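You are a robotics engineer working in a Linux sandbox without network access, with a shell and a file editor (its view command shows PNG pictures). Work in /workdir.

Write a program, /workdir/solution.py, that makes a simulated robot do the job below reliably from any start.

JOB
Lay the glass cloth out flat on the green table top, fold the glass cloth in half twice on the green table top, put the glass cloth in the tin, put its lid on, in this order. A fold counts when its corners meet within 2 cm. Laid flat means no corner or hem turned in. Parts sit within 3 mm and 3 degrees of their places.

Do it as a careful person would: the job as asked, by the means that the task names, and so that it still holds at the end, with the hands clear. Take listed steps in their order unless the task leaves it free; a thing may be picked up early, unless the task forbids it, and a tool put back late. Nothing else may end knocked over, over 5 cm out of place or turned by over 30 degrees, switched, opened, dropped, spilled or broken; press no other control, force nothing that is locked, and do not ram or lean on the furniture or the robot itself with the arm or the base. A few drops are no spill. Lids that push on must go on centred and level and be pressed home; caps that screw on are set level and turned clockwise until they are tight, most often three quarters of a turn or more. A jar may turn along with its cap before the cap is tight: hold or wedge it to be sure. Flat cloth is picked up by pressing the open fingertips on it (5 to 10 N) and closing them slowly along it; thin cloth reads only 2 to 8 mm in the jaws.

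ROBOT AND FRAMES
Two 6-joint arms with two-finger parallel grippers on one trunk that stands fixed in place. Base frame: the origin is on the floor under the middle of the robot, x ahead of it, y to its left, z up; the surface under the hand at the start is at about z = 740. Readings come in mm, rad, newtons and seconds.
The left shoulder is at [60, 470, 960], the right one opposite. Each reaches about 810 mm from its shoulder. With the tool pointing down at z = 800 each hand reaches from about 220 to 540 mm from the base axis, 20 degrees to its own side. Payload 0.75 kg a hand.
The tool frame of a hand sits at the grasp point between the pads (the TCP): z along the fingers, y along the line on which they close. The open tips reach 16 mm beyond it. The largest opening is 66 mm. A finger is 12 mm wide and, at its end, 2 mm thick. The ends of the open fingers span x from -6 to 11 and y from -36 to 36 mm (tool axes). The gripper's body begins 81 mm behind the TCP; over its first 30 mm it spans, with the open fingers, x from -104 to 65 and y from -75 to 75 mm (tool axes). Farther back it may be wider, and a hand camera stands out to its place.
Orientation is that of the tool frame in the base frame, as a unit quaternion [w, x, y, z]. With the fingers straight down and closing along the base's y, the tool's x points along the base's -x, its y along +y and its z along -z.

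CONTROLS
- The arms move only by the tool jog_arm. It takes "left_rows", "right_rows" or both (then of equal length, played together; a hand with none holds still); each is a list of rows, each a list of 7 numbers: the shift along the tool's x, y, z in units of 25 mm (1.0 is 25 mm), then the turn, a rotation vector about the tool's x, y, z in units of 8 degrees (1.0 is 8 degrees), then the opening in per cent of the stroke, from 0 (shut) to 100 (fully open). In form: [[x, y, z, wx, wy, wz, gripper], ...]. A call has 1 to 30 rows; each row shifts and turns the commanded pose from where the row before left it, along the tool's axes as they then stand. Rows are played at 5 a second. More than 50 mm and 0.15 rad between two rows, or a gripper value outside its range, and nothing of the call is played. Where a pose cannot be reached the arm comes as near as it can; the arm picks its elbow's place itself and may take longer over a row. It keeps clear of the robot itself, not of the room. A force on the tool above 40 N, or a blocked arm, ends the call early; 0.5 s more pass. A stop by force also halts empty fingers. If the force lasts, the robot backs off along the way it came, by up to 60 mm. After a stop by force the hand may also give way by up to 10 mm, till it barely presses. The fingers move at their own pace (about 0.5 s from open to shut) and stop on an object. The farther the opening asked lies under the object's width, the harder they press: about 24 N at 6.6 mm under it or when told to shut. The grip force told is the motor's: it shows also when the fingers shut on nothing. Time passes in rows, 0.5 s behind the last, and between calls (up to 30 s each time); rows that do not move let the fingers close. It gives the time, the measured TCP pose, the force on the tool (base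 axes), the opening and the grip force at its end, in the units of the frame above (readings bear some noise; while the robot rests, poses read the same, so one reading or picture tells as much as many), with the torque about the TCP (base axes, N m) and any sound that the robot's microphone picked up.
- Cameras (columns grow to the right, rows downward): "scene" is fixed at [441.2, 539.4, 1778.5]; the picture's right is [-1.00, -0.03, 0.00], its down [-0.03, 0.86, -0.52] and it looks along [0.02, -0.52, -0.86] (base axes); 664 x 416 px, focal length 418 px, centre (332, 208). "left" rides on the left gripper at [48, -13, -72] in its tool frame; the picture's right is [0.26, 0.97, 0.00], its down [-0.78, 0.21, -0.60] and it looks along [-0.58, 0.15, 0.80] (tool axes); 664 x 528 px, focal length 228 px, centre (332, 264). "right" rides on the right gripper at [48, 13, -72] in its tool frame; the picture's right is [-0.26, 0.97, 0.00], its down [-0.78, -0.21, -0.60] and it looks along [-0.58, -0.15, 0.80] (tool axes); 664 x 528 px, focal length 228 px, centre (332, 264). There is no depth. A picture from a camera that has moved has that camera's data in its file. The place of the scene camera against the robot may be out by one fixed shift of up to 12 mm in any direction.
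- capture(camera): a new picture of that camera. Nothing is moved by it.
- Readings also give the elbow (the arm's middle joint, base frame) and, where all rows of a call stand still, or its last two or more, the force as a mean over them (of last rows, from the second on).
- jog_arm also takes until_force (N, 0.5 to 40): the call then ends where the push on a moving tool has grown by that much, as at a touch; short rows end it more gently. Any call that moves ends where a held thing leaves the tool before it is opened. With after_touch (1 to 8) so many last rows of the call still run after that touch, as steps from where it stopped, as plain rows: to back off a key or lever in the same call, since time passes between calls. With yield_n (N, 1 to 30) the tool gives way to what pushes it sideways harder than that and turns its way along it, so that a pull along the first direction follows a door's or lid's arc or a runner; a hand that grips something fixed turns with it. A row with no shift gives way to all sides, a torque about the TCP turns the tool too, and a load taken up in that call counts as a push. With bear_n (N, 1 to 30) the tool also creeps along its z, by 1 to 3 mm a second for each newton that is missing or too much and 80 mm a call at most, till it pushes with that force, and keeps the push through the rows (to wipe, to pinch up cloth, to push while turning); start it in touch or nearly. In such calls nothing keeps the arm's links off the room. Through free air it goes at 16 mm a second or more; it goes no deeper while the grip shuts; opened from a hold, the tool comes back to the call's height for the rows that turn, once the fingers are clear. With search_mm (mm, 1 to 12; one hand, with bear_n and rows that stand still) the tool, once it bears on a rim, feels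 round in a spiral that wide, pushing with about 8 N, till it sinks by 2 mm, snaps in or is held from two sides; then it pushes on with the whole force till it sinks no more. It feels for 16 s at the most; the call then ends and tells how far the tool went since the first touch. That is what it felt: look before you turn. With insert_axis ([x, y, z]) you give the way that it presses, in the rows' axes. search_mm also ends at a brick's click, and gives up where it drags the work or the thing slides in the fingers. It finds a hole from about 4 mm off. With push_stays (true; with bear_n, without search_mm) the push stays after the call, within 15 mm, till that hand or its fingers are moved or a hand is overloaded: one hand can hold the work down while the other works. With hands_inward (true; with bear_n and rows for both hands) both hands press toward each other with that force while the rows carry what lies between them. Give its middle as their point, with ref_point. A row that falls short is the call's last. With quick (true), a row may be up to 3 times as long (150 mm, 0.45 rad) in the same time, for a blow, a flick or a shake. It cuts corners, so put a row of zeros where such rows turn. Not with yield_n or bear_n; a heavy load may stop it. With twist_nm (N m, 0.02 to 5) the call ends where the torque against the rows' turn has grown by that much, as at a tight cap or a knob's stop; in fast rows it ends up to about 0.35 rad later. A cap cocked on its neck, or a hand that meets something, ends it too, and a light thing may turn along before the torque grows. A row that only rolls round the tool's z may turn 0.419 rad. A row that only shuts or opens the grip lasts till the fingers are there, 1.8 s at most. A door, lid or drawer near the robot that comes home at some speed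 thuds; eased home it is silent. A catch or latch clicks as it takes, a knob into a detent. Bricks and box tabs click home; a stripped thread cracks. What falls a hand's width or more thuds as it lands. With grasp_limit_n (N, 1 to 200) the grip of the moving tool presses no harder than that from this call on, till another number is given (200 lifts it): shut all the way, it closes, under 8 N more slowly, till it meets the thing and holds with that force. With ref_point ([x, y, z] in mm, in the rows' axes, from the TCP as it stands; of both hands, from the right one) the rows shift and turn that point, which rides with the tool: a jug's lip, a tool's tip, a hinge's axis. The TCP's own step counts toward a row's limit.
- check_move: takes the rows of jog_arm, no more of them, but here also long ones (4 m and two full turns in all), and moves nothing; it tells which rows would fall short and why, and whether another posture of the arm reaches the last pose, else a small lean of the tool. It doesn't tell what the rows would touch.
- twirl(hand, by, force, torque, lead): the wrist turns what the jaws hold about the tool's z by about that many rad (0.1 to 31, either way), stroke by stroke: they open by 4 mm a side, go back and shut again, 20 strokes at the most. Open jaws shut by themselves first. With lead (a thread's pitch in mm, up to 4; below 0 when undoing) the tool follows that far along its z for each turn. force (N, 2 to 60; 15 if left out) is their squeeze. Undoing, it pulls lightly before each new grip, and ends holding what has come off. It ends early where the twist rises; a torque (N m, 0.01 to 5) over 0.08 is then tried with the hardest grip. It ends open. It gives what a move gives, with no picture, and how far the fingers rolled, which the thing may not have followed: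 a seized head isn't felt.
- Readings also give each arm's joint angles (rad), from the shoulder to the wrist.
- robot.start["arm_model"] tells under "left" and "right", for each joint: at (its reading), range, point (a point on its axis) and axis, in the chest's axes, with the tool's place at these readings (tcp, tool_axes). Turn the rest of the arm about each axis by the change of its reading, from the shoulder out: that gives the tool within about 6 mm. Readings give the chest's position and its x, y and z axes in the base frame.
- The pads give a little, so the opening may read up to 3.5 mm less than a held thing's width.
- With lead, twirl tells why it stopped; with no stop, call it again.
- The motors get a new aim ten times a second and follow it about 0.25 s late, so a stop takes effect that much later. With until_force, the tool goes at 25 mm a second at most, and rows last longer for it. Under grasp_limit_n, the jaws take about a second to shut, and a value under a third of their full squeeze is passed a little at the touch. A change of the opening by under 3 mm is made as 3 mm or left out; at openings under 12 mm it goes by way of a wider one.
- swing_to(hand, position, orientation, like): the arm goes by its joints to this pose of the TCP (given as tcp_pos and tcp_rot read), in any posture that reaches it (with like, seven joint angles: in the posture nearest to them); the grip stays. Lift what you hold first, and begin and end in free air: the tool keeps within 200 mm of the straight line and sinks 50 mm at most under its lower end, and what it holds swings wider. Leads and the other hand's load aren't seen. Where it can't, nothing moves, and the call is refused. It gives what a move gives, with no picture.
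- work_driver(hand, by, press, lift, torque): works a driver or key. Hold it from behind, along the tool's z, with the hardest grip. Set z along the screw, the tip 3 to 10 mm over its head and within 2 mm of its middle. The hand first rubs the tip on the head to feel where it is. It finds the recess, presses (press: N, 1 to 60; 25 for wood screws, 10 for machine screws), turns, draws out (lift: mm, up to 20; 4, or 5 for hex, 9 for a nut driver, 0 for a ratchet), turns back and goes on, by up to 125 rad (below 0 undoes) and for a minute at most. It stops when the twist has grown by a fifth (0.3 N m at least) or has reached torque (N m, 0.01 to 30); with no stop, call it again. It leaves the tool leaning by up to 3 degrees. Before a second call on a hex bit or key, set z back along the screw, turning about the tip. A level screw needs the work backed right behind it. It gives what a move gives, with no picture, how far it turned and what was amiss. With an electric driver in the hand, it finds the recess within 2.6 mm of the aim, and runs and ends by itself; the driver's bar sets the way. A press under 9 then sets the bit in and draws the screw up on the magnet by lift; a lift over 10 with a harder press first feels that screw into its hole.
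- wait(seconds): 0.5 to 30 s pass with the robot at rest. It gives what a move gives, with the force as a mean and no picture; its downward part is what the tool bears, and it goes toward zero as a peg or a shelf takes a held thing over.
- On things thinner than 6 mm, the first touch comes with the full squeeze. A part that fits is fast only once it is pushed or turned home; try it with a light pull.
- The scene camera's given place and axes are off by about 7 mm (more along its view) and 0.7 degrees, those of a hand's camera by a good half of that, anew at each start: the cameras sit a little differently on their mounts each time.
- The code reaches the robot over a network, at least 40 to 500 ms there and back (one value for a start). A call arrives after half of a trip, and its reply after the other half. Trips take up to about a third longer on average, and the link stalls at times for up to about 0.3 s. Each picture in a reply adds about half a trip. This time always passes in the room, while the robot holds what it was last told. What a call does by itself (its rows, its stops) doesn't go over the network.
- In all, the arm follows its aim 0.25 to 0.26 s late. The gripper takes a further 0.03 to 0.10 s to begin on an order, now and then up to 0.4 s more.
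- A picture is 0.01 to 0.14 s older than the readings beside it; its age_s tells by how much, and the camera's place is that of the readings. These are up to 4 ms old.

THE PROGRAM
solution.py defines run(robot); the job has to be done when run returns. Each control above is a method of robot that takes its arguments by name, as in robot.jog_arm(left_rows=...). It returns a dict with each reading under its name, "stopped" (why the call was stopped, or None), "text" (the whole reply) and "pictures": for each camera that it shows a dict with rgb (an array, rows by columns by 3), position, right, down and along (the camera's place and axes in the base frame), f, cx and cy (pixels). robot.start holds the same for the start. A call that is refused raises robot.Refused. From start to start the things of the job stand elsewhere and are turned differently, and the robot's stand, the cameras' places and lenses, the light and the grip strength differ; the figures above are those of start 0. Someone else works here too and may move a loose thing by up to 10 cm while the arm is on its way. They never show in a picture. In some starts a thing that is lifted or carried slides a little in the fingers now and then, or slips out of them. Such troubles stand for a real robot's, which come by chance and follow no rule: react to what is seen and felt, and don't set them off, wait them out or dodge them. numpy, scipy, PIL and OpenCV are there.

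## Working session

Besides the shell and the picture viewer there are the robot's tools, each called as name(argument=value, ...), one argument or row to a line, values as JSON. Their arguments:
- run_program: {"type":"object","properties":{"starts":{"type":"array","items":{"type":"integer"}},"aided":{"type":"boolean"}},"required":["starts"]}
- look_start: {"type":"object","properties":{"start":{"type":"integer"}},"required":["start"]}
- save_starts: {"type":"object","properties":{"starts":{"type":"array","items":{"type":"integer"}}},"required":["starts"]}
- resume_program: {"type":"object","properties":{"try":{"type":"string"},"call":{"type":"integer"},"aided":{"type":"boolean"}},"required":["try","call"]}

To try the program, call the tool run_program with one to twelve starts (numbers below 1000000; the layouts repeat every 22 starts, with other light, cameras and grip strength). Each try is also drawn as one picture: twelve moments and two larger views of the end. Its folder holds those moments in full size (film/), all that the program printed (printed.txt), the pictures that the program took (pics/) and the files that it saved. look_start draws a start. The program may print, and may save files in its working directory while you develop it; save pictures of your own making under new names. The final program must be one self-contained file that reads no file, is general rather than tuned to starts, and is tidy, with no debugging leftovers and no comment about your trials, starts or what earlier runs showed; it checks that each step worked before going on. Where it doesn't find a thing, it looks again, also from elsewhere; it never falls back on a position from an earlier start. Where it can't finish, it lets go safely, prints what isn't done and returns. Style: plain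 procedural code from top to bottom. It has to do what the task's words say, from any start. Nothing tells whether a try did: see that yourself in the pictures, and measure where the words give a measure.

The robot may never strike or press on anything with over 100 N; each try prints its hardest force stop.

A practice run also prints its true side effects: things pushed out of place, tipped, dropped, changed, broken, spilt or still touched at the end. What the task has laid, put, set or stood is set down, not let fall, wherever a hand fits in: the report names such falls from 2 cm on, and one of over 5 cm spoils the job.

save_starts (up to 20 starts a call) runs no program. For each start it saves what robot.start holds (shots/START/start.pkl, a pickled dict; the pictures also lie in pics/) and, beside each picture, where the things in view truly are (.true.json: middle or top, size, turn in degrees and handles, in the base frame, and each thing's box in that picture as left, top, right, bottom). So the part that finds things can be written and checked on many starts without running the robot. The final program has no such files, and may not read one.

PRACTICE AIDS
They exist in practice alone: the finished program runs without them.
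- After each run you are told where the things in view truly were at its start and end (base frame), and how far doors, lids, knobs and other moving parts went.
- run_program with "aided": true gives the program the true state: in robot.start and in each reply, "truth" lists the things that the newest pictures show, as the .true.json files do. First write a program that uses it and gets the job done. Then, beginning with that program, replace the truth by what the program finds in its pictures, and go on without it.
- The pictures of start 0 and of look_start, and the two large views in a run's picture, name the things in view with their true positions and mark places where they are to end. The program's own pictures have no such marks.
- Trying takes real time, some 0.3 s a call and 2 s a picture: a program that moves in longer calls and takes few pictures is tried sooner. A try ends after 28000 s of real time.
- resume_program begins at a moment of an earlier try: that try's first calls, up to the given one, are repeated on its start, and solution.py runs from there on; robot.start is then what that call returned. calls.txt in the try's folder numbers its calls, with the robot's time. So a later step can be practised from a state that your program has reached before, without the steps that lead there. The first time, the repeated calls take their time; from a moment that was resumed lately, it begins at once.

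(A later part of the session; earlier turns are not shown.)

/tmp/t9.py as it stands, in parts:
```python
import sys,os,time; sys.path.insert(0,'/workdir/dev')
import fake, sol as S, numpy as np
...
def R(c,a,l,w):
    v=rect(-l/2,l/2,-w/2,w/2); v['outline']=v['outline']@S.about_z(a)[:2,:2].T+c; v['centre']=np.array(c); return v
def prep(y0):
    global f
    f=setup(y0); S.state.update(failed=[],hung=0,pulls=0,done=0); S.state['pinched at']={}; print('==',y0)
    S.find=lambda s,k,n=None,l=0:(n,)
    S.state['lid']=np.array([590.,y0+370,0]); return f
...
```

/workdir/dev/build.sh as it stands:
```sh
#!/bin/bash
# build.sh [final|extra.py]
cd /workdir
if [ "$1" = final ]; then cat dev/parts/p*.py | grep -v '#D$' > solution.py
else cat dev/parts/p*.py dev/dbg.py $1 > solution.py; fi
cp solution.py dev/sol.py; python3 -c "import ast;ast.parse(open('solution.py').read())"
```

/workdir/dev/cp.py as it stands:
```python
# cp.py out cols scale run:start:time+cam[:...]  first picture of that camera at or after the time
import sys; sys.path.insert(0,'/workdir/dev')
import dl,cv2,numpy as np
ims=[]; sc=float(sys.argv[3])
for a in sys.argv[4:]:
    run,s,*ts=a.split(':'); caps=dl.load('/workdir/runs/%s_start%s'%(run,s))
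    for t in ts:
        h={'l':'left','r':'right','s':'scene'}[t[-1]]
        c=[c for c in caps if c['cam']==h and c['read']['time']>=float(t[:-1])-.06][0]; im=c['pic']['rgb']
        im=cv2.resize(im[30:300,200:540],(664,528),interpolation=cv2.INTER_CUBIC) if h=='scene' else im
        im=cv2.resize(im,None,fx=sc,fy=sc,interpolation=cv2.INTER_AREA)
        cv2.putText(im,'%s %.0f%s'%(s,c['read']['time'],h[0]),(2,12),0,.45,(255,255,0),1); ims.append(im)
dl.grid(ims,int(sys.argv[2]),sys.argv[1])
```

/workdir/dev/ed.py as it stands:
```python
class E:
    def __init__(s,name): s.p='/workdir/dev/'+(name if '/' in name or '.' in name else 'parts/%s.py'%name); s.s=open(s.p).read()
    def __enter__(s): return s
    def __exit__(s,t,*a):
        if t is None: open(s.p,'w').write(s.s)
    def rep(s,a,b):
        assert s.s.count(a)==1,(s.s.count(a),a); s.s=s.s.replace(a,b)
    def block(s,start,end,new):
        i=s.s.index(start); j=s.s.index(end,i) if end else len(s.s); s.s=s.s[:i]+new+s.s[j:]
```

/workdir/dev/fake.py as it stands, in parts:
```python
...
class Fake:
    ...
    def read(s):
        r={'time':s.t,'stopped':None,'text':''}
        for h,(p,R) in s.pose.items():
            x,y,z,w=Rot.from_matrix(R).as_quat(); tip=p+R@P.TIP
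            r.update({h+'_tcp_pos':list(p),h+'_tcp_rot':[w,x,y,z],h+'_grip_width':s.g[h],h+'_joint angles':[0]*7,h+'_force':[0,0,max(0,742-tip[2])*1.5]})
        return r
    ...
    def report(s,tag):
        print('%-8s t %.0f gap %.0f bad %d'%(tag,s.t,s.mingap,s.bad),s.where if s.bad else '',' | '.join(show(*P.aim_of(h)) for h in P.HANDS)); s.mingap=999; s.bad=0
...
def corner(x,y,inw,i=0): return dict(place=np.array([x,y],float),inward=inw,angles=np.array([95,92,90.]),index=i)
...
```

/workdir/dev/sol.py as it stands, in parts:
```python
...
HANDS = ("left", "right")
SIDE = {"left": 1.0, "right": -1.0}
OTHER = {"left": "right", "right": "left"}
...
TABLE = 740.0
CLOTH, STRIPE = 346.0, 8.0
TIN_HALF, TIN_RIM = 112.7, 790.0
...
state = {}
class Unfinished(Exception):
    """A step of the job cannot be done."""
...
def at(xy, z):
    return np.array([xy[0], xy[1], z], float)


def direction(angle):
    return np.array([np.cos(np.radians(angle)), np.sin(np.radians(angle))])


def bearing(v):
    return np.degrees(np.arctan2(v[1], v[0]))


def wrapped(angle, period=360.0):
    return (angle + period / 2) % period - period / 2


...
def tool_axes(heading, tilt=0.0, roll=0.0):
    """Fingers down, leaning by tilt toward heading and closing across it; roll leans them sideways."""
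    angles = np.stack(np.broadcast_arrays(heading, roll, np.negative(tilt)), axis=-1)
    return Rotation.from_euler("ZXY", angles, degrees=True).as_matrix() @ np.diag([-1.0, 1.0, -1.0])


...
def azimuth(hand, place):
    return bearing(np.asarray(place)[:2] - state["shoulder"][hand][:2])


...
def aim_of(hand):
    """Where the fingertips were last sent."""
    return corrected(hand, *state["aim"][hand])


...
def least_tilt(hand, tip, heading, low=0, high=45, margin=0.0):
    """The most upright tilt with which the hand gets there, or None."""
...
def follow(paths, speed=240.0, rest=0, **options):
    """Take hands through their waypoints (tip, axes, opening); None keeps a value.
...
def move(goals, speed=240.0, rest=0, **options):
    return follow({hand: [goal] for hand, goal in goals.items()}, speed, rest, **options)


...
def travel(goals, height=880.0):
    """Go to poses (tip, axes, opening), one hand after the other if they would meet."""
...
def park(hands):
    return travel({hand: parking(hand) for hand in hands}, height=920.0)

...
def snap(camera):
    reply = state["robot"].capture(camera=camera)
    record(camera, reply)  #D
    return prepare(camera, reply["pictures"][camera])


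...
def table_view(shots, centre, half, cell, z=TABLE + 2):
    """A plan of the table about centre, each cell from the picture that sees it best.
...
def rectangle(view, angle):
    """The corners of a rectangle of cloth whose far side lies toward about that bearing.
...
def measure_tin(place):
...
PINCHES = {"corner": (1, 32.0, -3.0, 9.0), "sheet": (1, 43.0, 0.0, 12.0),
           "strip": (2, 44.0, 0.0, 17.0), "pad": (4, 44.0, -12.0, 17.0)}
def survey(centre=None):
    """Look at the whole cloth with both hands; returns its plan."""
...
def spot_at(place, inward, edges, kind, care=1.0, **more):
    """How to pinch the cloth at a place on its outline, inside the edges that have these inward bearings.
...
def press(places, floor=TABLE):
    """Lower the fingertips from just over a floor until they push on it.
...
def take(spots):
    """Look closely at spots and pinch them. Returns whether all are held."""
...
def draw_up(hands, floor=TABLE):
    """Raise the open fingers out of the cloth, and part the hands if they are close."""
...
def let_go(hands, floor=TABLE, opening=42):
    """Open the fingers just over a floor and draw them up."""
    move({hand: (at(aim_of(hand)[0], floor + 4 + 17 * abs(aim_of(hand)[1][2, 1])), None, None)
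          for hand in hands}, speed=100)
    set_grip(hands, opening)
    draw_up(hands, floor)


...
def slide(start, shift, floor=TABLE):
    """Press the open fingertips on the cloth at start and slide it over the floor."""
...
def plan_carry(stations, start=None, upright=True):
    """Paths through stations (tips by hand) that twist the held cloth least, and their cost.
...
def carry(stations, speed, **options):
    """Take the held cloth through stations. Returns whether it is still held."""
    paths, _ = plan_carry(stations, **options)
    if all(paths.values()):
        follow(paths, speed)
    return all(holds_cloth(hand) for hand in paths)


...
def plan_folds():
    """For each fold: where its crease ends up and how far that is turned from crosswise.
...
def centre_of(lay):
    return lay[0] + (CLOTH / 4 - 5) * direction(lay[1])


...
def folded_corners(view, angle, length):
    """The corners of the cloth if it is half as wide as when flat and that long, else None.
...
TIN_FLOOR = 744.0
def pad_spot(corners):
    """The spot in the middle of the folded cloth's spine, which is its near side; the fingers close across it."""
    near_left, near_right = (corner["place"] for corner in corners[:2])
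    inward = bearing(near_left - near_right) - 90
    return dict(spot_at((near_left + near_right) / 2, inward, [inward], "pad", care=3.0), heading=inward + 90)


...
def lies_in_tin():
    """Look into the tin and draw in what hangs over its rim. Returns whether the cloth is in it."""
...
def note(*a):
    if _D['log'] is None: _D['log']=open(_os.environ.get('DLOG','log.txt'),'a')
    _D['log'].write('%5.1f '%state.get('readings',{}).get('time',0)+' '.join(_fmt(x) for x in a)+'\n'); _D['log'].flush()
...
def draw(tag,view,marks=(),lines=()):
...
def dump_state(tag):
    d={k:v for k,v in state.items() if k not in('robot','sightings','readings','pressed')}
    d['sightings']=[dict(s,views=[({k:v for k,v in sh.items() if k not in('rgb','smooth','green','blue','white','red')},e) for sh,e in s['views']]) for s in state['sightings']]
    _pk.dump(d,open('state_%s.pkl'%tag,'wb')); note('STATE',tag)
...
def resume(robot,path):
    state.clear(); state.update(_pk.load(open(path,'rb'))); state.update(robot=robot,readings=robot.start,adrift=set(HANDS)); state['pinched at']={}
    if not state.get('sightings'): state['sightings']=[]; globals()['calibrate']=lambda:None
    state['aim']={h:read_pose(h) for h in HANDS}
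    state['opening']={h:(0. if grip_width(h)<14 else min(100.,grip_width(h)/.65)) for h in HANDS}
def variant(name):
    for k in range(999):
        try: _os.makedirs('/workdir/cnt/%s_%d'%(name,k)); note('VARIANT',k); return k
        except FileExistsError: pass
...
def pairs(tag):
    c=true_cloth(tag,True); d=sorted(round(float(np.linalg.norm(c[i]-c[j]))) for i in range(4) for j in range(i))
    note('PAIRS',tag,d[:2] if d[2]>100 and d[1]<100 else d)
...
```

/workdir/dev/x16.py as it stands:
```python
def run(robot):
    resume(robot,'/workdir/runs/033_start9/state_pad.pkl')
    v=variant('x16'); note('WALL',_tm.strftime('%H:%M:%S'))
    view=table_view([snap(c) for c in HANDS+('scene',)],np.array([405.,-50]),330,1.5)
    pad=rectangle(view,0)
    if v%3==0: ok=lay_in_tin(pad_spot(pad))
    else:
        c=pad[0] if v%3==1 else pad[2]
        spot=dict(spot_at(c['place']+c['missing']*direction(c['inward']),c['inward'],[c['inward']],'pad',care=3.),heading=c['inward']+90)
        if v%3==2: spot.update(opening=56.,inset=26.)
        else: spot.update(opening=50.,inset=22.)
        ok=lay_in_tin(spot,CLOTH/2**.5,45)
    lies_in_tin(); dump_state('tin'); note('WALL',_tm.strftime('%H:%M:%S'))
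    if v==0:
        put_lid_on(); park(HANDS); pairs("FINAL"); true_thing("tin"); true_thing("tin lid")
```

View /workdir/view/out.png

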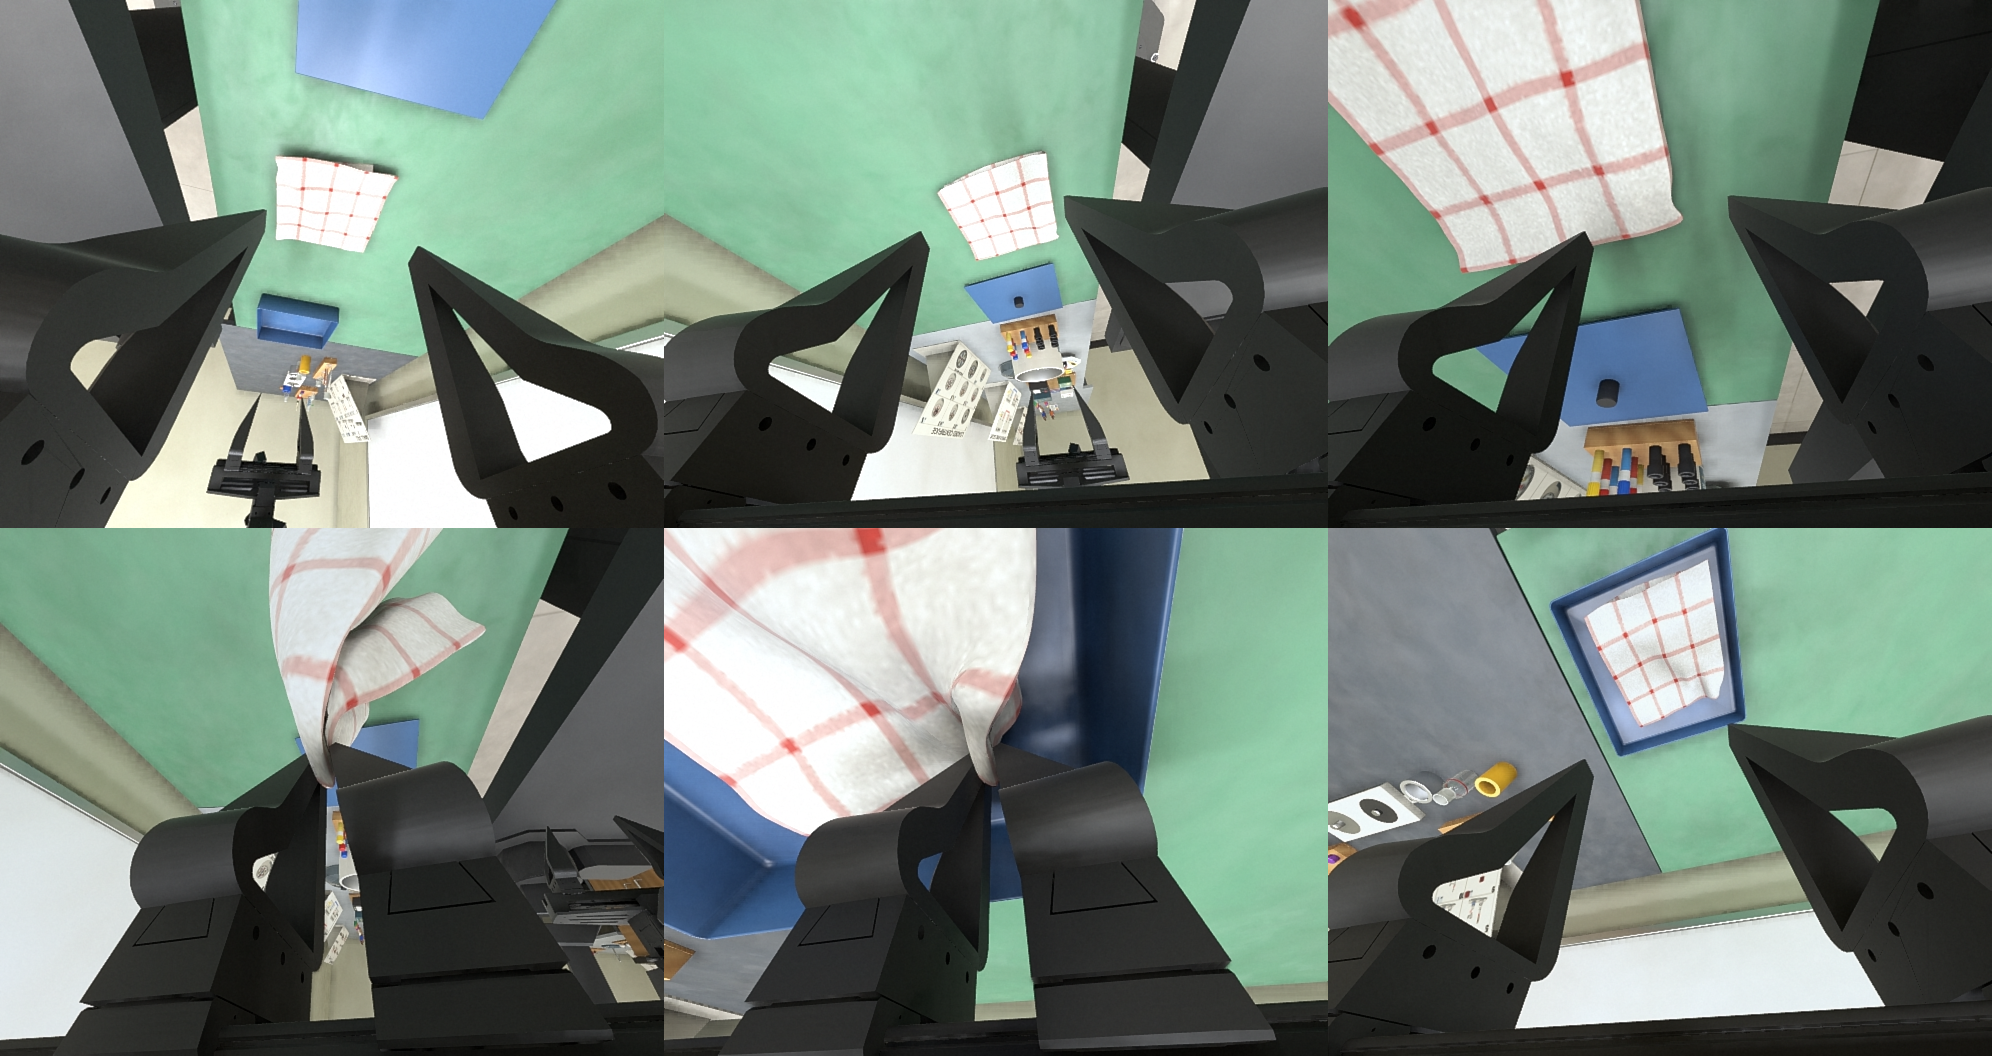

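```bash
cd /workdir; grep -n "def grid" -A8 dev/dl.py; python3 dev/cp.py out 3 0.7 034:9:339r:346r:353r:358r:456r:467r
```

```text
17:def grid(ims,cols,out):
18-    H=max(i.shape[0] for i in ims);W=max(i.shape[1] for i in ims)
19-    M=np.zeros(((len(ims)+cols-1)//cols*H,cols*W,3),np.uint8)
20-    for k,im in enumerate(ims): M[k//cols*H:k//cols*H+im.shape[0],k%cols*W:k%cols*W+im.shape[1]]=im
21-    cv2.imwrite('/workdir/view/'+out+'.png',M[...,::-1])
22-def rough_cloth(rgb):
23-    f=cv2.GaussianBlur(rgb.astype(np.float32),(0,0),0.8)+4
24-    L=np.log(f); g=L[...,1]-(L[...,0]+L[...,2])/2; b=L[...,2]-L[...,0]
25-    gm=np.median(g[g>0.18]); v=np.median(f[...,1][g>0.18])
```

View /workdir/view/out.png

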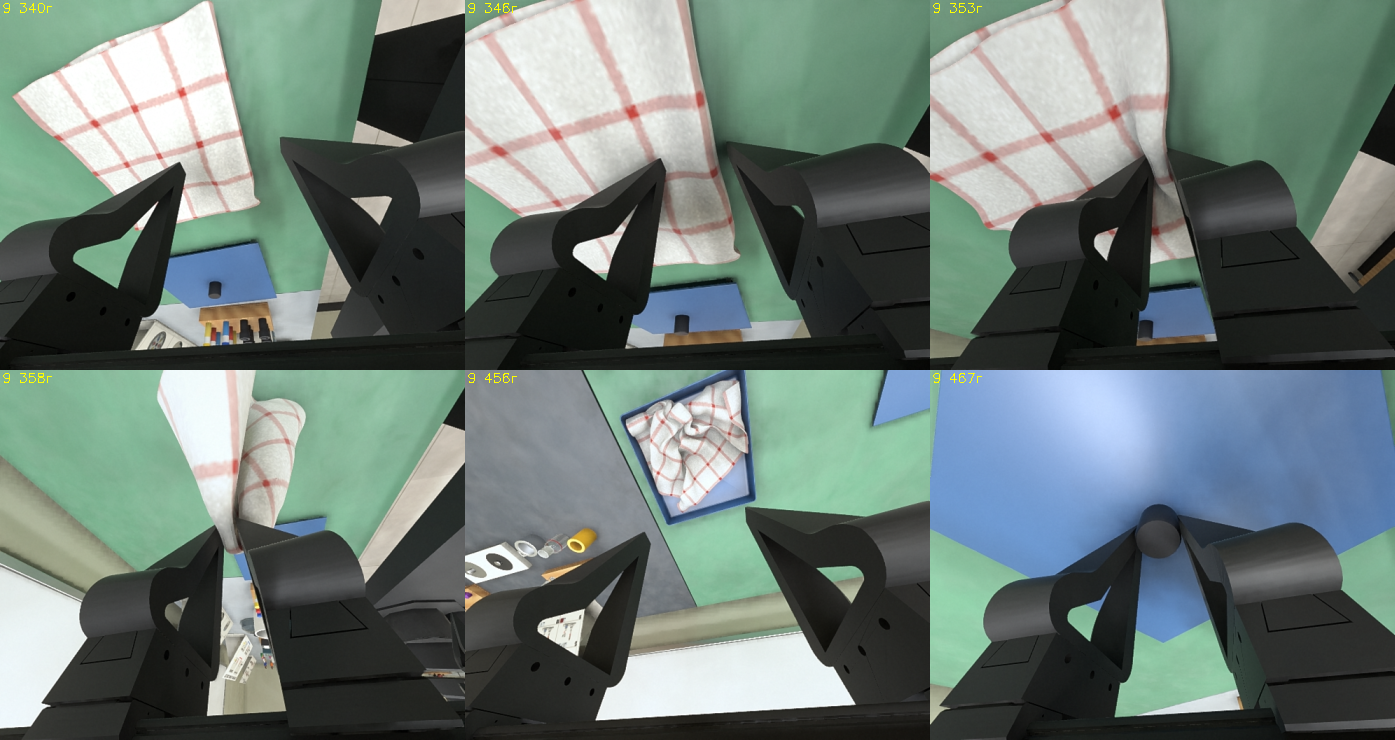

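```bash
cd /workdir
sed -i 's/    lies_in_tin(); dump_state/    pairs("END"); measure_tin(state["tin"]); dump_state/' dev/x16.py; dev/build.sh dev/x16.py
```

```text
(no output)
```

resume_program(
  try="033_start9",
  call=216,
  aided=true,
)

```text
start 9: the program ran to its end; ended at 382 s after 35 calls; force stops 0; side effects: none; picture: runs/035_start9/film.png
truly, at the start (base frame, mm): glass cloth middle [476.0, -150.0, 759.0], its own corners [[386.0, -132.0, 741.0], [399.0, -252.0, 741.0], [546.0, -132.0, 741.0], [444.0, -41.0, 741.0]], 24% lying open; green table top top [570.0, -135.0, 740.0], turned 90.0 degrees; tin top [410.0, -480.0, 744.0], turned -90.0 degrees; tin lid middle [408.0, 161.0, 757.0], turned -57.0 degrees; tin middle [410.0, -480.0, 765.0], turned -90.0 degrees
truly, at the end (base frame, mm): glass cloth middle [383.0, -466.0, 754.0], its own corners [[469.0, -542.0, 748.0], [461.0, -542.0, 752.0], [435.0, -563.0, 745.0], [488.0, -539.0, 757.0]], 27% lying open; green table top top [570.0, -135.0, 740.0], turned 90.0 degrees; tin top [410.0, -480.0, 744.0], turned -90.0 degrees; tin lid middle [437.0, 253.0, 757.0], turned -86.0 degrees; tin middle [410.0, -480.0, 765.0], turned -90.0 degrees; tube sleeve middle [363.0, 429.0, 775.0], turned -90.0 degrees; tube sleeve middle [411.0, 429.0, 775.0], turned -90.0 degrees; tube sleeve middle [363.0, 475.0, 775.0], turned -90.0 degrees; tube sleeve middle [411.0, 475.0, 775.0], turned -90.0 degrees; blue sample tube middle [459.0, 429.0, 785.0], turned -90.0 degrees; tube sleeve middle [363.0, 521.0, 775.0], turned -90.0 degrees; centrifuge tube rack middle [435.0, 475.0, 755.0], turned -90.0 degrees; red sample tube middle [459.0, 475.0, 785.0], turned -90.0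 degrees; tube sleeve middle [411.0, 521.0, 775.0], turned -90.0 degrees
```

resume_program(
  try="033_start9",
  call=216,
  aided=true,
)

```text
start 9: the program ran to its end; ended at 391 s after 35 calls; force stops 0; side effects: none; picture: runs/036_start9/film.png
truly, at the start (base frame, mm): glass cloth middle [476.0, -150.0, 759.0], its own corners [[386.0, -132.0, 741.0], [399.0, -252.0, 741.0], [546.0, -132.0, 741.0], [444.0, -41.0, 741.0]], 24% lying open; green table top top [570.0, -135.0, 740.0], turned 90.0 degrees; tin top [410.0, -480.0, 744.0], turned -90.0 degrees; tin lid middle [408.0, 161.0, 757.0], turned -57.0 degrees; tin middle [410.0, -480.0, 765.0], turned -90.0 degrees
truly, at the end (base frame, mm): glass cloth middle [382.0, -436.0, 765.0], its own corners [[491.0, -573.0, 749.0], [422.0, -341.0, 760.0], [352.0, -363.0, 769.0], [484.0, -568.0, 756.0]], 31% lying open; green table top top [570.0, -135.0, 740.0], turned 90.0 degrees; tin top [410.0, -480.0, 744.0], turned -90.0 degrees; tin lid middle [437.0, 253.0, 757.0], turned -86.0 degrees; tin middle [410.0, -480.0, 765.0], turned -90.0 degrees; tube sleeve middle [363.0, 429.0, 775.0], turned -90.0 degrees; tube sleeve middle [411.0, 429.0, 775.0], turned -90.0 degrees; tube sleeve middle [363.0, 475.0, 775.0], turned -90.0 degrees; tube sleeve middle [411.0, 475.0, 775.0], turned -90.0 degrees; blue sample tube middle [459.0, 429.0, 785.0], turned -90.0 degrees; tube sleeve middle [363.0, 521.0, 775.0], turned -90.0 degrees; centrifuge tube rack middle [435.0, 475.0, 755.0], turned -90.0 degrees; red sample tube middle [459.0, 475.0, 785.0], turned -90.0 degrees; tube sleeve middle [411.0, 521.0, 775.0], turned -90.0 degrees
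```

```bash
cd /workdir; for r in 035 036; do grep -v '^ *[0-9.]*   \.' runs/${r}_start9/log.txt | grep -v 'find\|TRUE tin' | cut -c1-150; done
```

```text
325.4 VARIANT 1
325.4 WALL 01:54:16
339.8 corner right [316.5 28.0] place=[319.0 42.2] inward=-33.1 index=387 angles=[88.0 92.7 96.7]
344.2 landing right=[1.47 -3.2 10.0]
346.3 pressed right=([-0.31 -1.06 5.3] 18.0)
353.0 closed right=([9.2 0.85 6.0] 8.4 0.00)
354.3 TRUE PADTAKEN open 0.24 top 775.0 ((496 -105 744) (489 -103 743) (483 -115 741) (495 -111 753))
354.3 PAIRS PADTAKEN (7 11 14 14 17 17)
360.0 TRUE PADHANG open 0.11 top 1063.0 ((543 -124 846) (527 -129 843) (498 -120 828) (552 -112 848))
360.0 PAIRS PADHANG (15 17 31 34 49 58)
365.9 TRUE OVERTIN open 0.10 top 1079.0 ((492 -587 863) (471 -579 862) (437 -569 851) (511 -578 863))
365.9 PAIRS OVERTIN (21 22 37 40 59 76)
372.6 TRUE INTIN open 0.25 top 782.0 ((464 -541 750) (460 -541 751) (434 -561 745) (485 -537 760))
372.6 PAIRS INTIN (4 24 27 33 36 58)
378.0 TRUE END open 0.27 top 788.0 ((469 -542 748) (461 -542 752) (435 -563 745) (488 -539 757))
378.0 PAIRS END (9 21 28 34 40 59)
381.0 STATE tin
381.0 WALL 01:58:21
325.4 VARIANT 2
325.4 WALL 01:59:22
339.4 corner right [497.3 -117.6] place=[504.8 -120.1] inward=143.1 index=110 angles=[104.5 99.8 97.2]
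343.8 landing right=[-0.54 -3.2 9.0]
345.8 pressed right=([-1.18 0.03 4.4] 17.0)
357.3 closed right=([0.75 6.2 4.3] 6.2 0.00)
359.1 TRUE PADTAKEN open 0.24 top 776.0 ((485 -95 752) (484 -99 742) (500 -126 741) (480 -102 762))
359.1 PAIRS PADTAKEN (11 13 21 31 36 38)
364.9 TRUE PADHANG open 0.13 top 1062.0 ((342 35 1039) (336 -67 756) (320 -85 745) (334 27 1047))
364.9 PAIRS PADHANG (14 26)
370.9 TRUE OVERTIN open 0.12 top 1082.0 ((351 -410 1058) (430 -352 778) (353 -366 767) (345 -416 1068))
370.9 PAIRS OVERTIN (13 79)
377.5 TRUE INTIN open 0.30 top 818.0 ((475 -539 755) (422 -341 759) (353 -362 769) (469 -546 765))
377.5 PAIRS INTIN (14 73)
387.5 TRUE END open 0.31 top 818.0 ((491 -573 749) (422 -341 760) (352 -363 769) (484 -568 756))
387.5 PAIRS END (11 74)
390.6 STATE tin
390.6 WALL 02:04:57
```

```bash
cd /workdir; python3 dev/cp.py out 4 0.6 035:9:346r:354r:360s:360r:365s:372r:381r:378s
```

```text
(no output)
```

View /workdir/view/out.png

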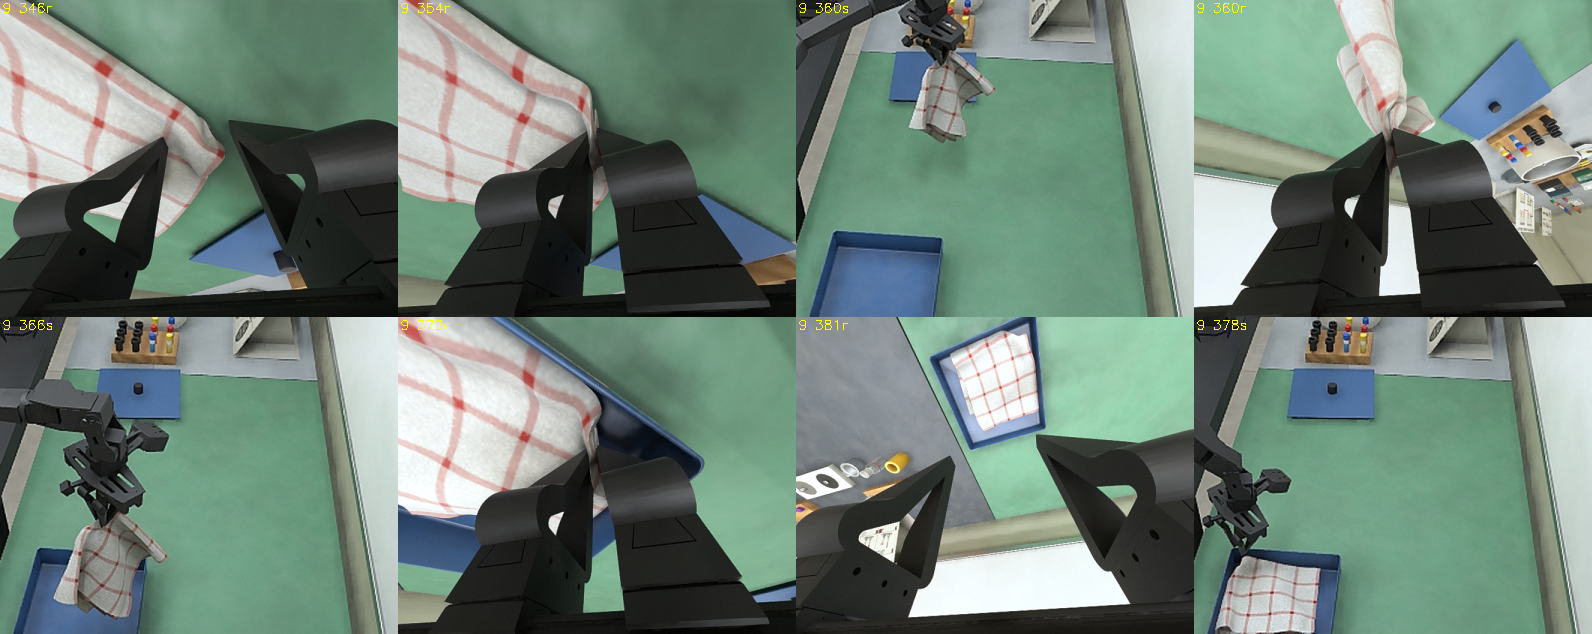

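```bash
cd /workdir
cp -r dev/parts dev/parts_v8
PYTHONPATH=dev python3 - <<'E'
from ed import E
with E('p5') as e:
    e.block('def slide(start','def plan_carry(','''def slide(start, shift, turn=0.0, floor=TABLE):
    """Press the open fingertips on the cloth at start, then slide and turn it on the floor."""
    shares = np.linspace(0, 1, 7)
    for hand in sorted(HANDS, key=lambda hand: -SIDE[hand] * (start[1] + shift[1] / 2)):
        headings = azimuth(hand, start) + (shares - 0.5) * turn
        tilts = [least_tilt(hand, at(start + share * shift, floor), heading, margin=8)
                 for share, heading in zip(shares, headings)]
        if None not in tilts:
            park([OTHER[hand]])
            travel({hand: (at(start, floor + 90), tool_axes(headings[0], max(tilts)), 60)})
            move({hand: (at(start, floor + 24), None, None)}, speed=100, rest=3)
            press({hand: start}, floor + 4)
            follow({hand: [(aim_of(hand)[0] + at(share * shift, 0), tool_axes(heading, max(tilts)), None)
                           for share, heading in zip(shares, headings)]}, speed=60, rest=1)
            draw_up([hand], floor)
            return
    raise Unfinished("the cloth is out of reach")


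''')
with E('p7') as e:
    e.block('def pad_spot(corners):','def lies_in_tin():','''def runway():
    """The bearing in which the tin's left wall faces, and where before it the folded cloth is to wait."""
    facing = 90 + wrapped(state["tin"][2], 90)
    return facing, state["tin"][:2] + (TIN_HALF + 95 + CLOTH / 4) * direction(facing)


def spine_spot(corners):
    """The spot in the middle of the folded cloth's spine, which is its near side; the fingers close across it."""
    near_left, near_right = (corner["place"] for corner in corners[:2])
    inward = bearing(near_left - near_right) - 90
    return dict(spot_at((near_left + near_right) / 2, inward, [inward], "pad", care=3.0), heading=inward + 90)


def draw_into_tin(spot):
    """Draw the folded cloth by its spine over the tin's wall, so that its layers stay on each other.

    Returns whether it was pinched.
    """
    park(["left"])
    if not take({"right": spot}):
        return False
    pairs("PADTAKEN"); snap("right")  #D
    tin, facing = state["tin"], runway()[0]
    end = CLOTH / 4 - 12
    stations = [{"right": at(tin[:2] + ahead * direction(facing), z)} for ahead, z in (
        (TIN_HALF + 85, TABLE + 35), (TIN_HALF + 30, TIN_RIM + 32), (TIN_HALF - 20, TIN_RIM + 30),
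        (30, TIN_RIM + 8), (-30, TIN_FLOOR + 28), (10 - end, TIN_FLOOR + 16), (-end, TIN_FLOOR + 12))]
    carry(stations[:2], 90, upright=False); pairs("RIM"); snap("right")  #D
    carry(stations[2:4], 90, upright=False); pairs("HALF"); snap("right"); stations = stations[4:]  #D
    carry(stations, 90, upright=False)
    pairs("INTIN"); snap("right")  #D
    let_go(["right"], TIN_FLOOR + 6, 26)
    return True


''')
    e.rep('-pull * outward, TIN_FLOOR)','-pull * outward, floor=TIN_FLOOR)')
E
cat > dev/x17.py <<'E'
def run(robot):
    resume(robot,'/workdir/runs/033_start9/state_pad.pkl')
    v=variant('x17'); note('WALL',_tm.strftime('%H:%M:%S'))
    view=table_view([snap(c) for c in HANDS+('scene',)],np.array([405.,-50]),330,1.5)
    pad=rectangle(view,0); facing,wait=runway()
    lie=bearing(pad[0]['place']-pad[1]['place'])-90
    slide(view['centre'],wait-view['centre'],facing-lie); pairs('TURNED')
    view=survey(wait); draw('round',view); pad=folded_corners(view,facing,CLOTH/2) or rectangle(view,facing)
    note('now',view['centre']-wait,bearing(pad[0]['place']-pad[1]['place'])-90-facing); dump_state('turned')
    PINCHES['pad']=[(4,44.,-12.,29.),(4,40.,-12.,13.),(4,66.,-12.,28.)][v%3]
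    draw_into_tin(spine_spot(pad))
    pairs("END"); measure_tin(state["tin"]); dump_state('tin'); note('WALL',_tm.strftime('%H:%M:%S'))
E
dev/build.sh dev/x17.py
cat > dev/t10.py <<'E'
import sys; sys.path.insert(0,'/workdir/dev')
from t9 import *
import t9
for y0 in (-135,-85,-35,65,165):
    f=prep(y0); a,b=S.plan_folds(); c=S.centre_of(b); facing,wait=S.runway(); print(c,wait)
    S.slide(c,wait-c,90); f.report('slid')
    print(S.draw_into_tin(S.spine_spot(S.rectangle(R(wait,0,175,175),facing))))
E
cd /tmp; python3 /workdir/dev/t10.py 2>&1 | cut -c1-200 | tail -40
```

```text
== -135
[401.5 -50. ] [ 410.  -185.8]
slid     t 13 gap 128 bad 0  (150 200 930) hd -70 tl -0 ro 0 | (407 -190 830) hd 96 tl -0 ro 0
pinch    t 28 gap 221 bad 0  (150 200 930) hd -70 tl -0 ro 0 | (410 -256 752) hd -0 tl -0 ro 0
end      t 35 gap 356 bad 0  (150 200 930) hd -70 tl -0 ro 0 | (410 -554 756) hd -0 tl -0 ro 0
True
== -85
[401.5 -50. ] [ 410.  -135.8]
slid     t 13 gap 128 bad 0  (150 200 930) hd -70 tl -0 ro 0 | (407 -140 830) hd 96 tl -0 ro 0
pinch    t 28 gap 192 bad 0  (150 200 930) hd -70 tl -0 ro 0 | (410 -206 752) hd -0 tl -0 ro 0
end      t 35 gap 316 bad 0  (150 200 930) hd -70 tl -0 ro 0 | (410 -504 756) hd -0 tl -0 ro 0
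True
== -35
[401.5 -50. ] [410.  -85.8]
slid     t 13 gap 128 bad 0  (150 200 930) hd -70 tl -0 ro 0 | (407 -90 830) hd 96 tl -0 ro 0
pinch    t 28 gap 169 bad 0  (150 200 930) hd -70 tl -0 ro 0 | (410 -156 752) hd -0 tl -0 ro 0
end      t 35 gap 278 bad 0  (150 200 930) hd -70 tl -0 ro 0 | (410 -454 756) hd -0 tl -0 ro 0
True
== 65
[401.5 -37.3] [410.   14.2]
slid     t 13 gap 123 bad 0  (150 200 930) hd -70 tl -0 ro 0 | (407 10 830) hd 97 tl 9 ro 0
pinch    t 28 gap 150 bad 0  (150 200 930) hd -70 tl -0 ro 0 | (410 -56 752) hd -0 tl -0 ro 0
end      t 35 gap 209 bad 0  (150 200 930) hd -70 tl -0 ro 0 | (410 -354 756) hd -0 tl -0 ro 0
True
== 165
[401.5  62.7] [410.  114.2]
slid     t 13 gap 99 bad 0  (407 118 830) hd -5 tl -0 ro 0 | (150 -200 930) hd 70 tl -0 ro 0
pinch    t 29 gap 35 bad 0  (150 200 930) hd -70 tl -0 ro 0 | (410 44 752) hd -0 tl 28 ro 0
end      t 36 gap 104 bad 0  (150 200 930) hd -70 tl -0 ro 0 | (410 -254 756) hd -0 tl -5 ro 0
True
```

resume_program(
  try="033_start9",
  call=216,
  aided=true,
)

```text
start 9: the program ran to its end; ended at 395 s after 46 calls; force stops 0; side effects: none; picture: runs/037_start9/film.png
truly, at the start (base frame, mm): glass cloth middle [476.0, -150.0, 759.0], its own corners [[386.0, -132.0, 741.0], [399.0, -252.0, 741.0], [546.0, -132.0, 741.0], [444.0, -41.0, 741.0]], 24% lying open; green table top top [570.0, -135.0, 740.0], turned 90.0 degrees; tin top [410.0, -480.0, 744.0], turned -90.0 degrees; tin lid middle [408.0, 161.0, 757.0], turned -57.0 degrees; tin middle [410.0, -480.0, 765.0], turned -90.0 degrees
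truly, at the end (base frame, mm): glass cloth middle [404.0, -490.0, 750.0], its own corners [[467.0, -395.0, 752.0], [472.0, -393.0, 751.0], [485.0, -394.0, 747.0], [465.0, -398.0, 761.0]], 26% lying open; green table top top [570.0, -135.0, 740.0], turned 90.0 degrees; tin top [410.0, -480.0, 744.0], turned -90.0 degrees; tin lid middle [437.0, 253.0, 757.0], turned -86.0 degrees; tin middle [410.0, -480.0, 765.0], turned -90.0 degrees; tube sleeve middle [363.0, 429.0, 775.0], turned -90.0 degrees; tube sleeve middle [411.0, 429.0, 775.0], turned -90.0 degrees; tube sleeve middle [363.0, 475.0, 775.0], turned -90.0 degrees; tube sleeve middle [411.0, 475.0, 775.0], turned -90.0 degrees; blue sample tube middle [459.0, 429.0, 785.0], turned -90.0 degrees; tube sleeve middle [363.0, 521.0, 775.0], turned -90.0 degrees; centrifuge tube rack middle [435.0, 475.0, 755.0], turned -90.0 degrees; red sample tube middle [459.0, 475.0, 785.0], turned -90.0 degrees; tube sleeve middle [411.0, 521.0, 775.0], turned -90.0 degrees; yellow sample tube middle [507.0, 429.0, 785.0], turned -90.0 degrees
```

```bash
cd /workdir; for r in 037; do grep -v '^ *[0-9.]*   \.' runs/${r}_start9/log.txt | grep -v 'find\|TRUE tin' | cut -c1-150; done; cat runs/037_start9/printed.txt
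```

```text
325.4 VARIANT 0
325.4 WALL 02:11:44
339.9 pressed right=([-0.76 -2.79 4.8] 14.3)
345.4 TRUE TURNED open 0.25 top 770.0 ((466 -98 743) (463 -105 742) (475 -112 741) (473 -99 752))
345.4 PAIRS TURNED (8 11 14 15 17 17)
348.9 TRUE survey open 0.25 top 770.0 ((466 -98 743) (463 -105 742) (475 -112 741) (473 -99 752))
348.9 folded? ([185.2 180.6 186.6 167.4] [7.7 5.2 11.1 10.3] [4.9 1.73 1.81 1.72])
348.9 now [-13.8 1.92] -2.94
348.9 STATE turned
357.6 corner right [390.0 -273.6] ()
362.0 landing right=[-3.1 -1.47 15.9]
364.1 pressed right=([-0.84 2.39 2.96] 18.2)
367.6 LOST stopped in row 5 (right hand): the held thing left the tool; the commanded pose is now the measured one ((right [399.5 -247.3 760.2] [395.9
372.4 closed right=([4.4 5.2 3.7] 8.2 0.00)
374.3 TRUE PADTAKEN open 0.23 top 783.0 ((464 -107 744) (462 -112 743) (474 -119 741) (465 -115 753))
374.3 PAIRS PADTAKEN (5 11 12 14 16 16)
377.8 TRUE RIM open 0.19 top 850.0 ((467 -216 746) (466 -219 744) (479 -225 742) (469 -224 753))
377.8 PAIRS RIM (4 11 11 14 15 16)
381.1 TRUE HALF open 0.19 top 837.0 ((478 -317 745) (481 -318 746) (493 -318 744) (480 -318 753))
381.1 PAIRS HALF (3 7 8 12 15 16)
384.8 TRUE INTIN open 0.23 top 792.0 ((467 -395 752) (473 -393 751) (485 -394 746) (465 -399 761))
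384.8 PAIRS INTIN (6 10 13 14 19 25)
390.5 TRUE END open 0.26 top 778.0 ((467 -395 752) (472 -393 751) (485 -394 747) (465 -398 761))
390.5 PAIRS END (5 10 13 14 19 25)
394.3 STATE tin
394.3 WALL 02:17:06
```

```bash
cd /workdir; python3 dev/cp.py out 4 0.6 037:9:357r:364r:374r:377s:377r:381s:384r:394r; awk '$1>=374 && $1<=391' runs/037_start9/log.txt | grep '  \.' | cut -c1-170;
```

```text
374.3   . r [388.4 -255.9 745.8] lag [-4.8 -0.08 -6.2] hd -2 tl 0 ro 1 F [0.80 1.60 -2.50] g 3.6 w195
377.8   . r [407.0 -338.4 816.2] lag [2.17 1.69 -5.8] hd -2 tl -1 ro 0 F [4.8 2.60 -1.90] g 3.6 w221
381.1   . r [410.2 -447.6 801.3] lag [4.4 5.2 3.3] hd -2 tl 0 ro 1 F [1.20 0.40 2.00] g 3.6 w245
384.8   . r [404.3 -550.4 754.8] lag [-2.32 6.9 -1.18] hd -2 tl -0 ro 1 F [-3.2 1.90 2.60] g 3.6 w278
387.0   . r [404.8 -551.1 753.7] lag [-1.77 6.2 -0.28] hd -2 tl -0 ro 1 F [-3.2 2.70 2.20] g 3.6 w297
388.7   . r [405.2 -551.6 753.5] lag [-1.37 5.7 -0.48] hd -2 tl -0 ro 1 F [-3.1 1.80 1.20] g 25.7 w306
390.5   . r [401.5 -551.7 829.8] lag [-5.1 5.6 -10.2] hd -2 tl -1 ro 1 F [-0.20 -0.20 -3.2] g 25.7 w316
```

View /workdir/view/out.png

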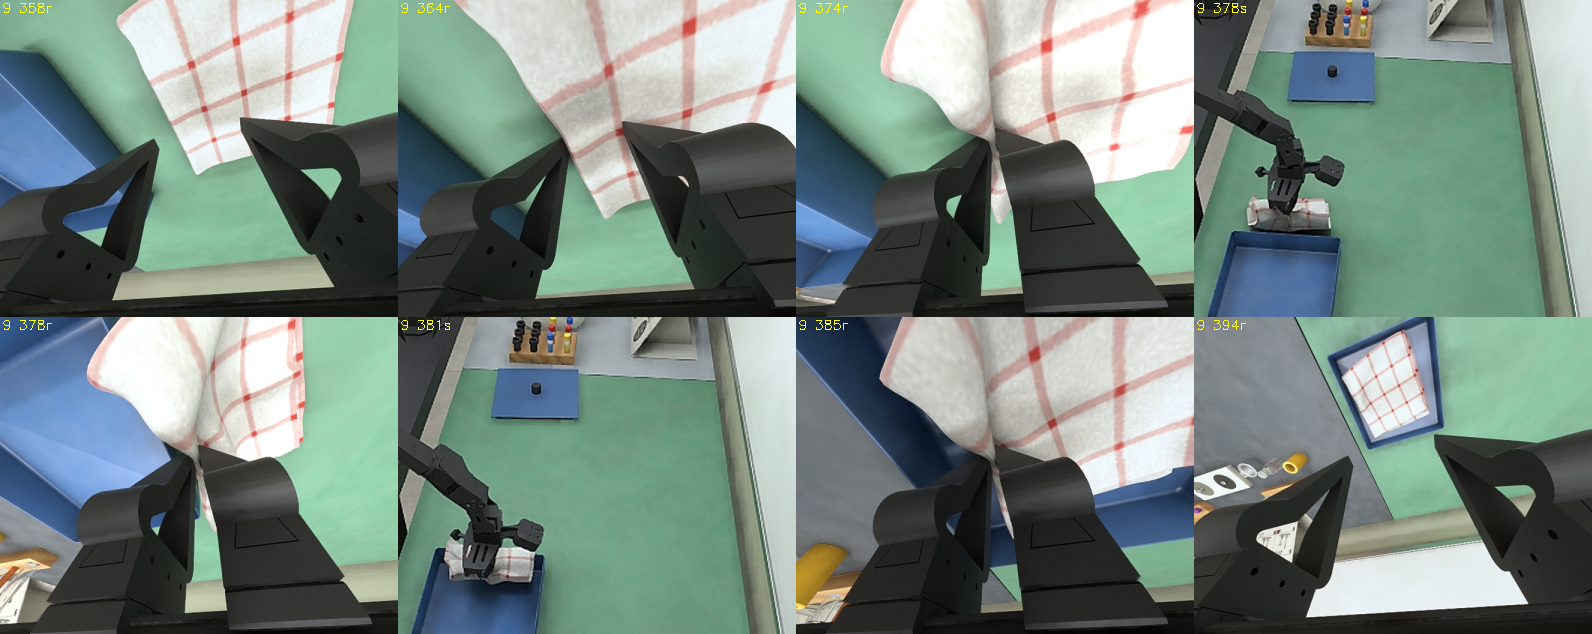

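```bash
cd /workdir
cat > /tmp/k.py <<'E'
import sys; sys.path.insert(0,'/workdir/dev')
import numpy as np, cv2, off, dl
print(open('/workdir/dev/off.py').read())
E
cat dev/off.py; sed -n 1,16p dev/dl.py
```

```text
# offline helpers
import os,sys,glob,pickle
os.environ['DLOG']='/tmp/dlog.txt'; os.environ['DPRE']='/tmp/dd/d'
os.system('rm -rf /tmp/dd /tmp/dlog.txt; mkdir -p /tmp/dd')
sys.path.insert(0,'/workdir/dev')
import numpy as np, cv2, dl
import sol as P
np.set_printoptions(suppress=True,linewidth=200,precision=1)
def reset():
    P.state.clear()
    P.state.update({'shoulder':{'left':np.array([60.,470,960]),'right':np.array([60.,-470,960])},'offsets':{c:np.zeros(6) for c in('scene','left','right')},'mount':{h:np.zeros(3) for h in P.HANDS},'mounts seen':{h:[] for h in P.HANDS},'table colour':{},'sightings':[],'adrift':set()})
def shot(c,cal=False):
    P.state['readings']=c['read']
    s=P.prepare(c['cam'],c['pic'])
    if cal:
        P.state['offsets']=c['cal']['offsets']; P.state['mount']=dict(c['cal']['mount'])
        for k in('tin','top'):
            if c['cal'].get(k) is not None: P.state[k]=c['cal'][k]
    for t in c['truth'] or []:
        if 'centre' in t: P._D['truth'][t['name']]=t
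    return s
def sheet(out,cols=6,sc=1.,pat='/tmp/dd/d*.png'):
    ims=[cv2.imread(f) for f in sorted(glob.glob(pat))]
    dl.grid([cv2.resize(i,None,fx=sc,fy=sc,interpolation=cv2.INTER_AREA)[...,::-1] for i in ims],cols,out)
import pickle,glob,cv2,numpy as np,json,os
from scipy.spatial.transform import Rotation as Rot
def load(run):
    caps=pickle.load(open(run+'/caps.pkl','rb'))
    fs=sorted(f for f in glob.glob(run+'/pics/*.png') if not os.path.basename(f).startswith('000_'))
    if [f.split('_')[-1][:-4] for f in fs[:len(caps)]]!=[c['cam'] for c in caps]: fs=fs[len(fs)-len(caps):]
    for c,f in zip(caps,fs):
        assert f.endswith(c['cam']+'.png'),(f,c['cam'])
        c['pic']['rgb']=cv2.imread(f)[...,::-1].copy(); c['file']=f
    return caps
def camR(p): return np.array([p['right'],p['down'],p['along']]).T
def proj(p,X):
    q=(np.atleast_2d(X)-p['position'])@camR(p); return q[:,:2]/q[:,2:]*p['f']+[p['cx'],p['cy']]
def thing(c,name):
    for t in c['truth']:
        if t['name']==name and 'centre' in t: return t
```

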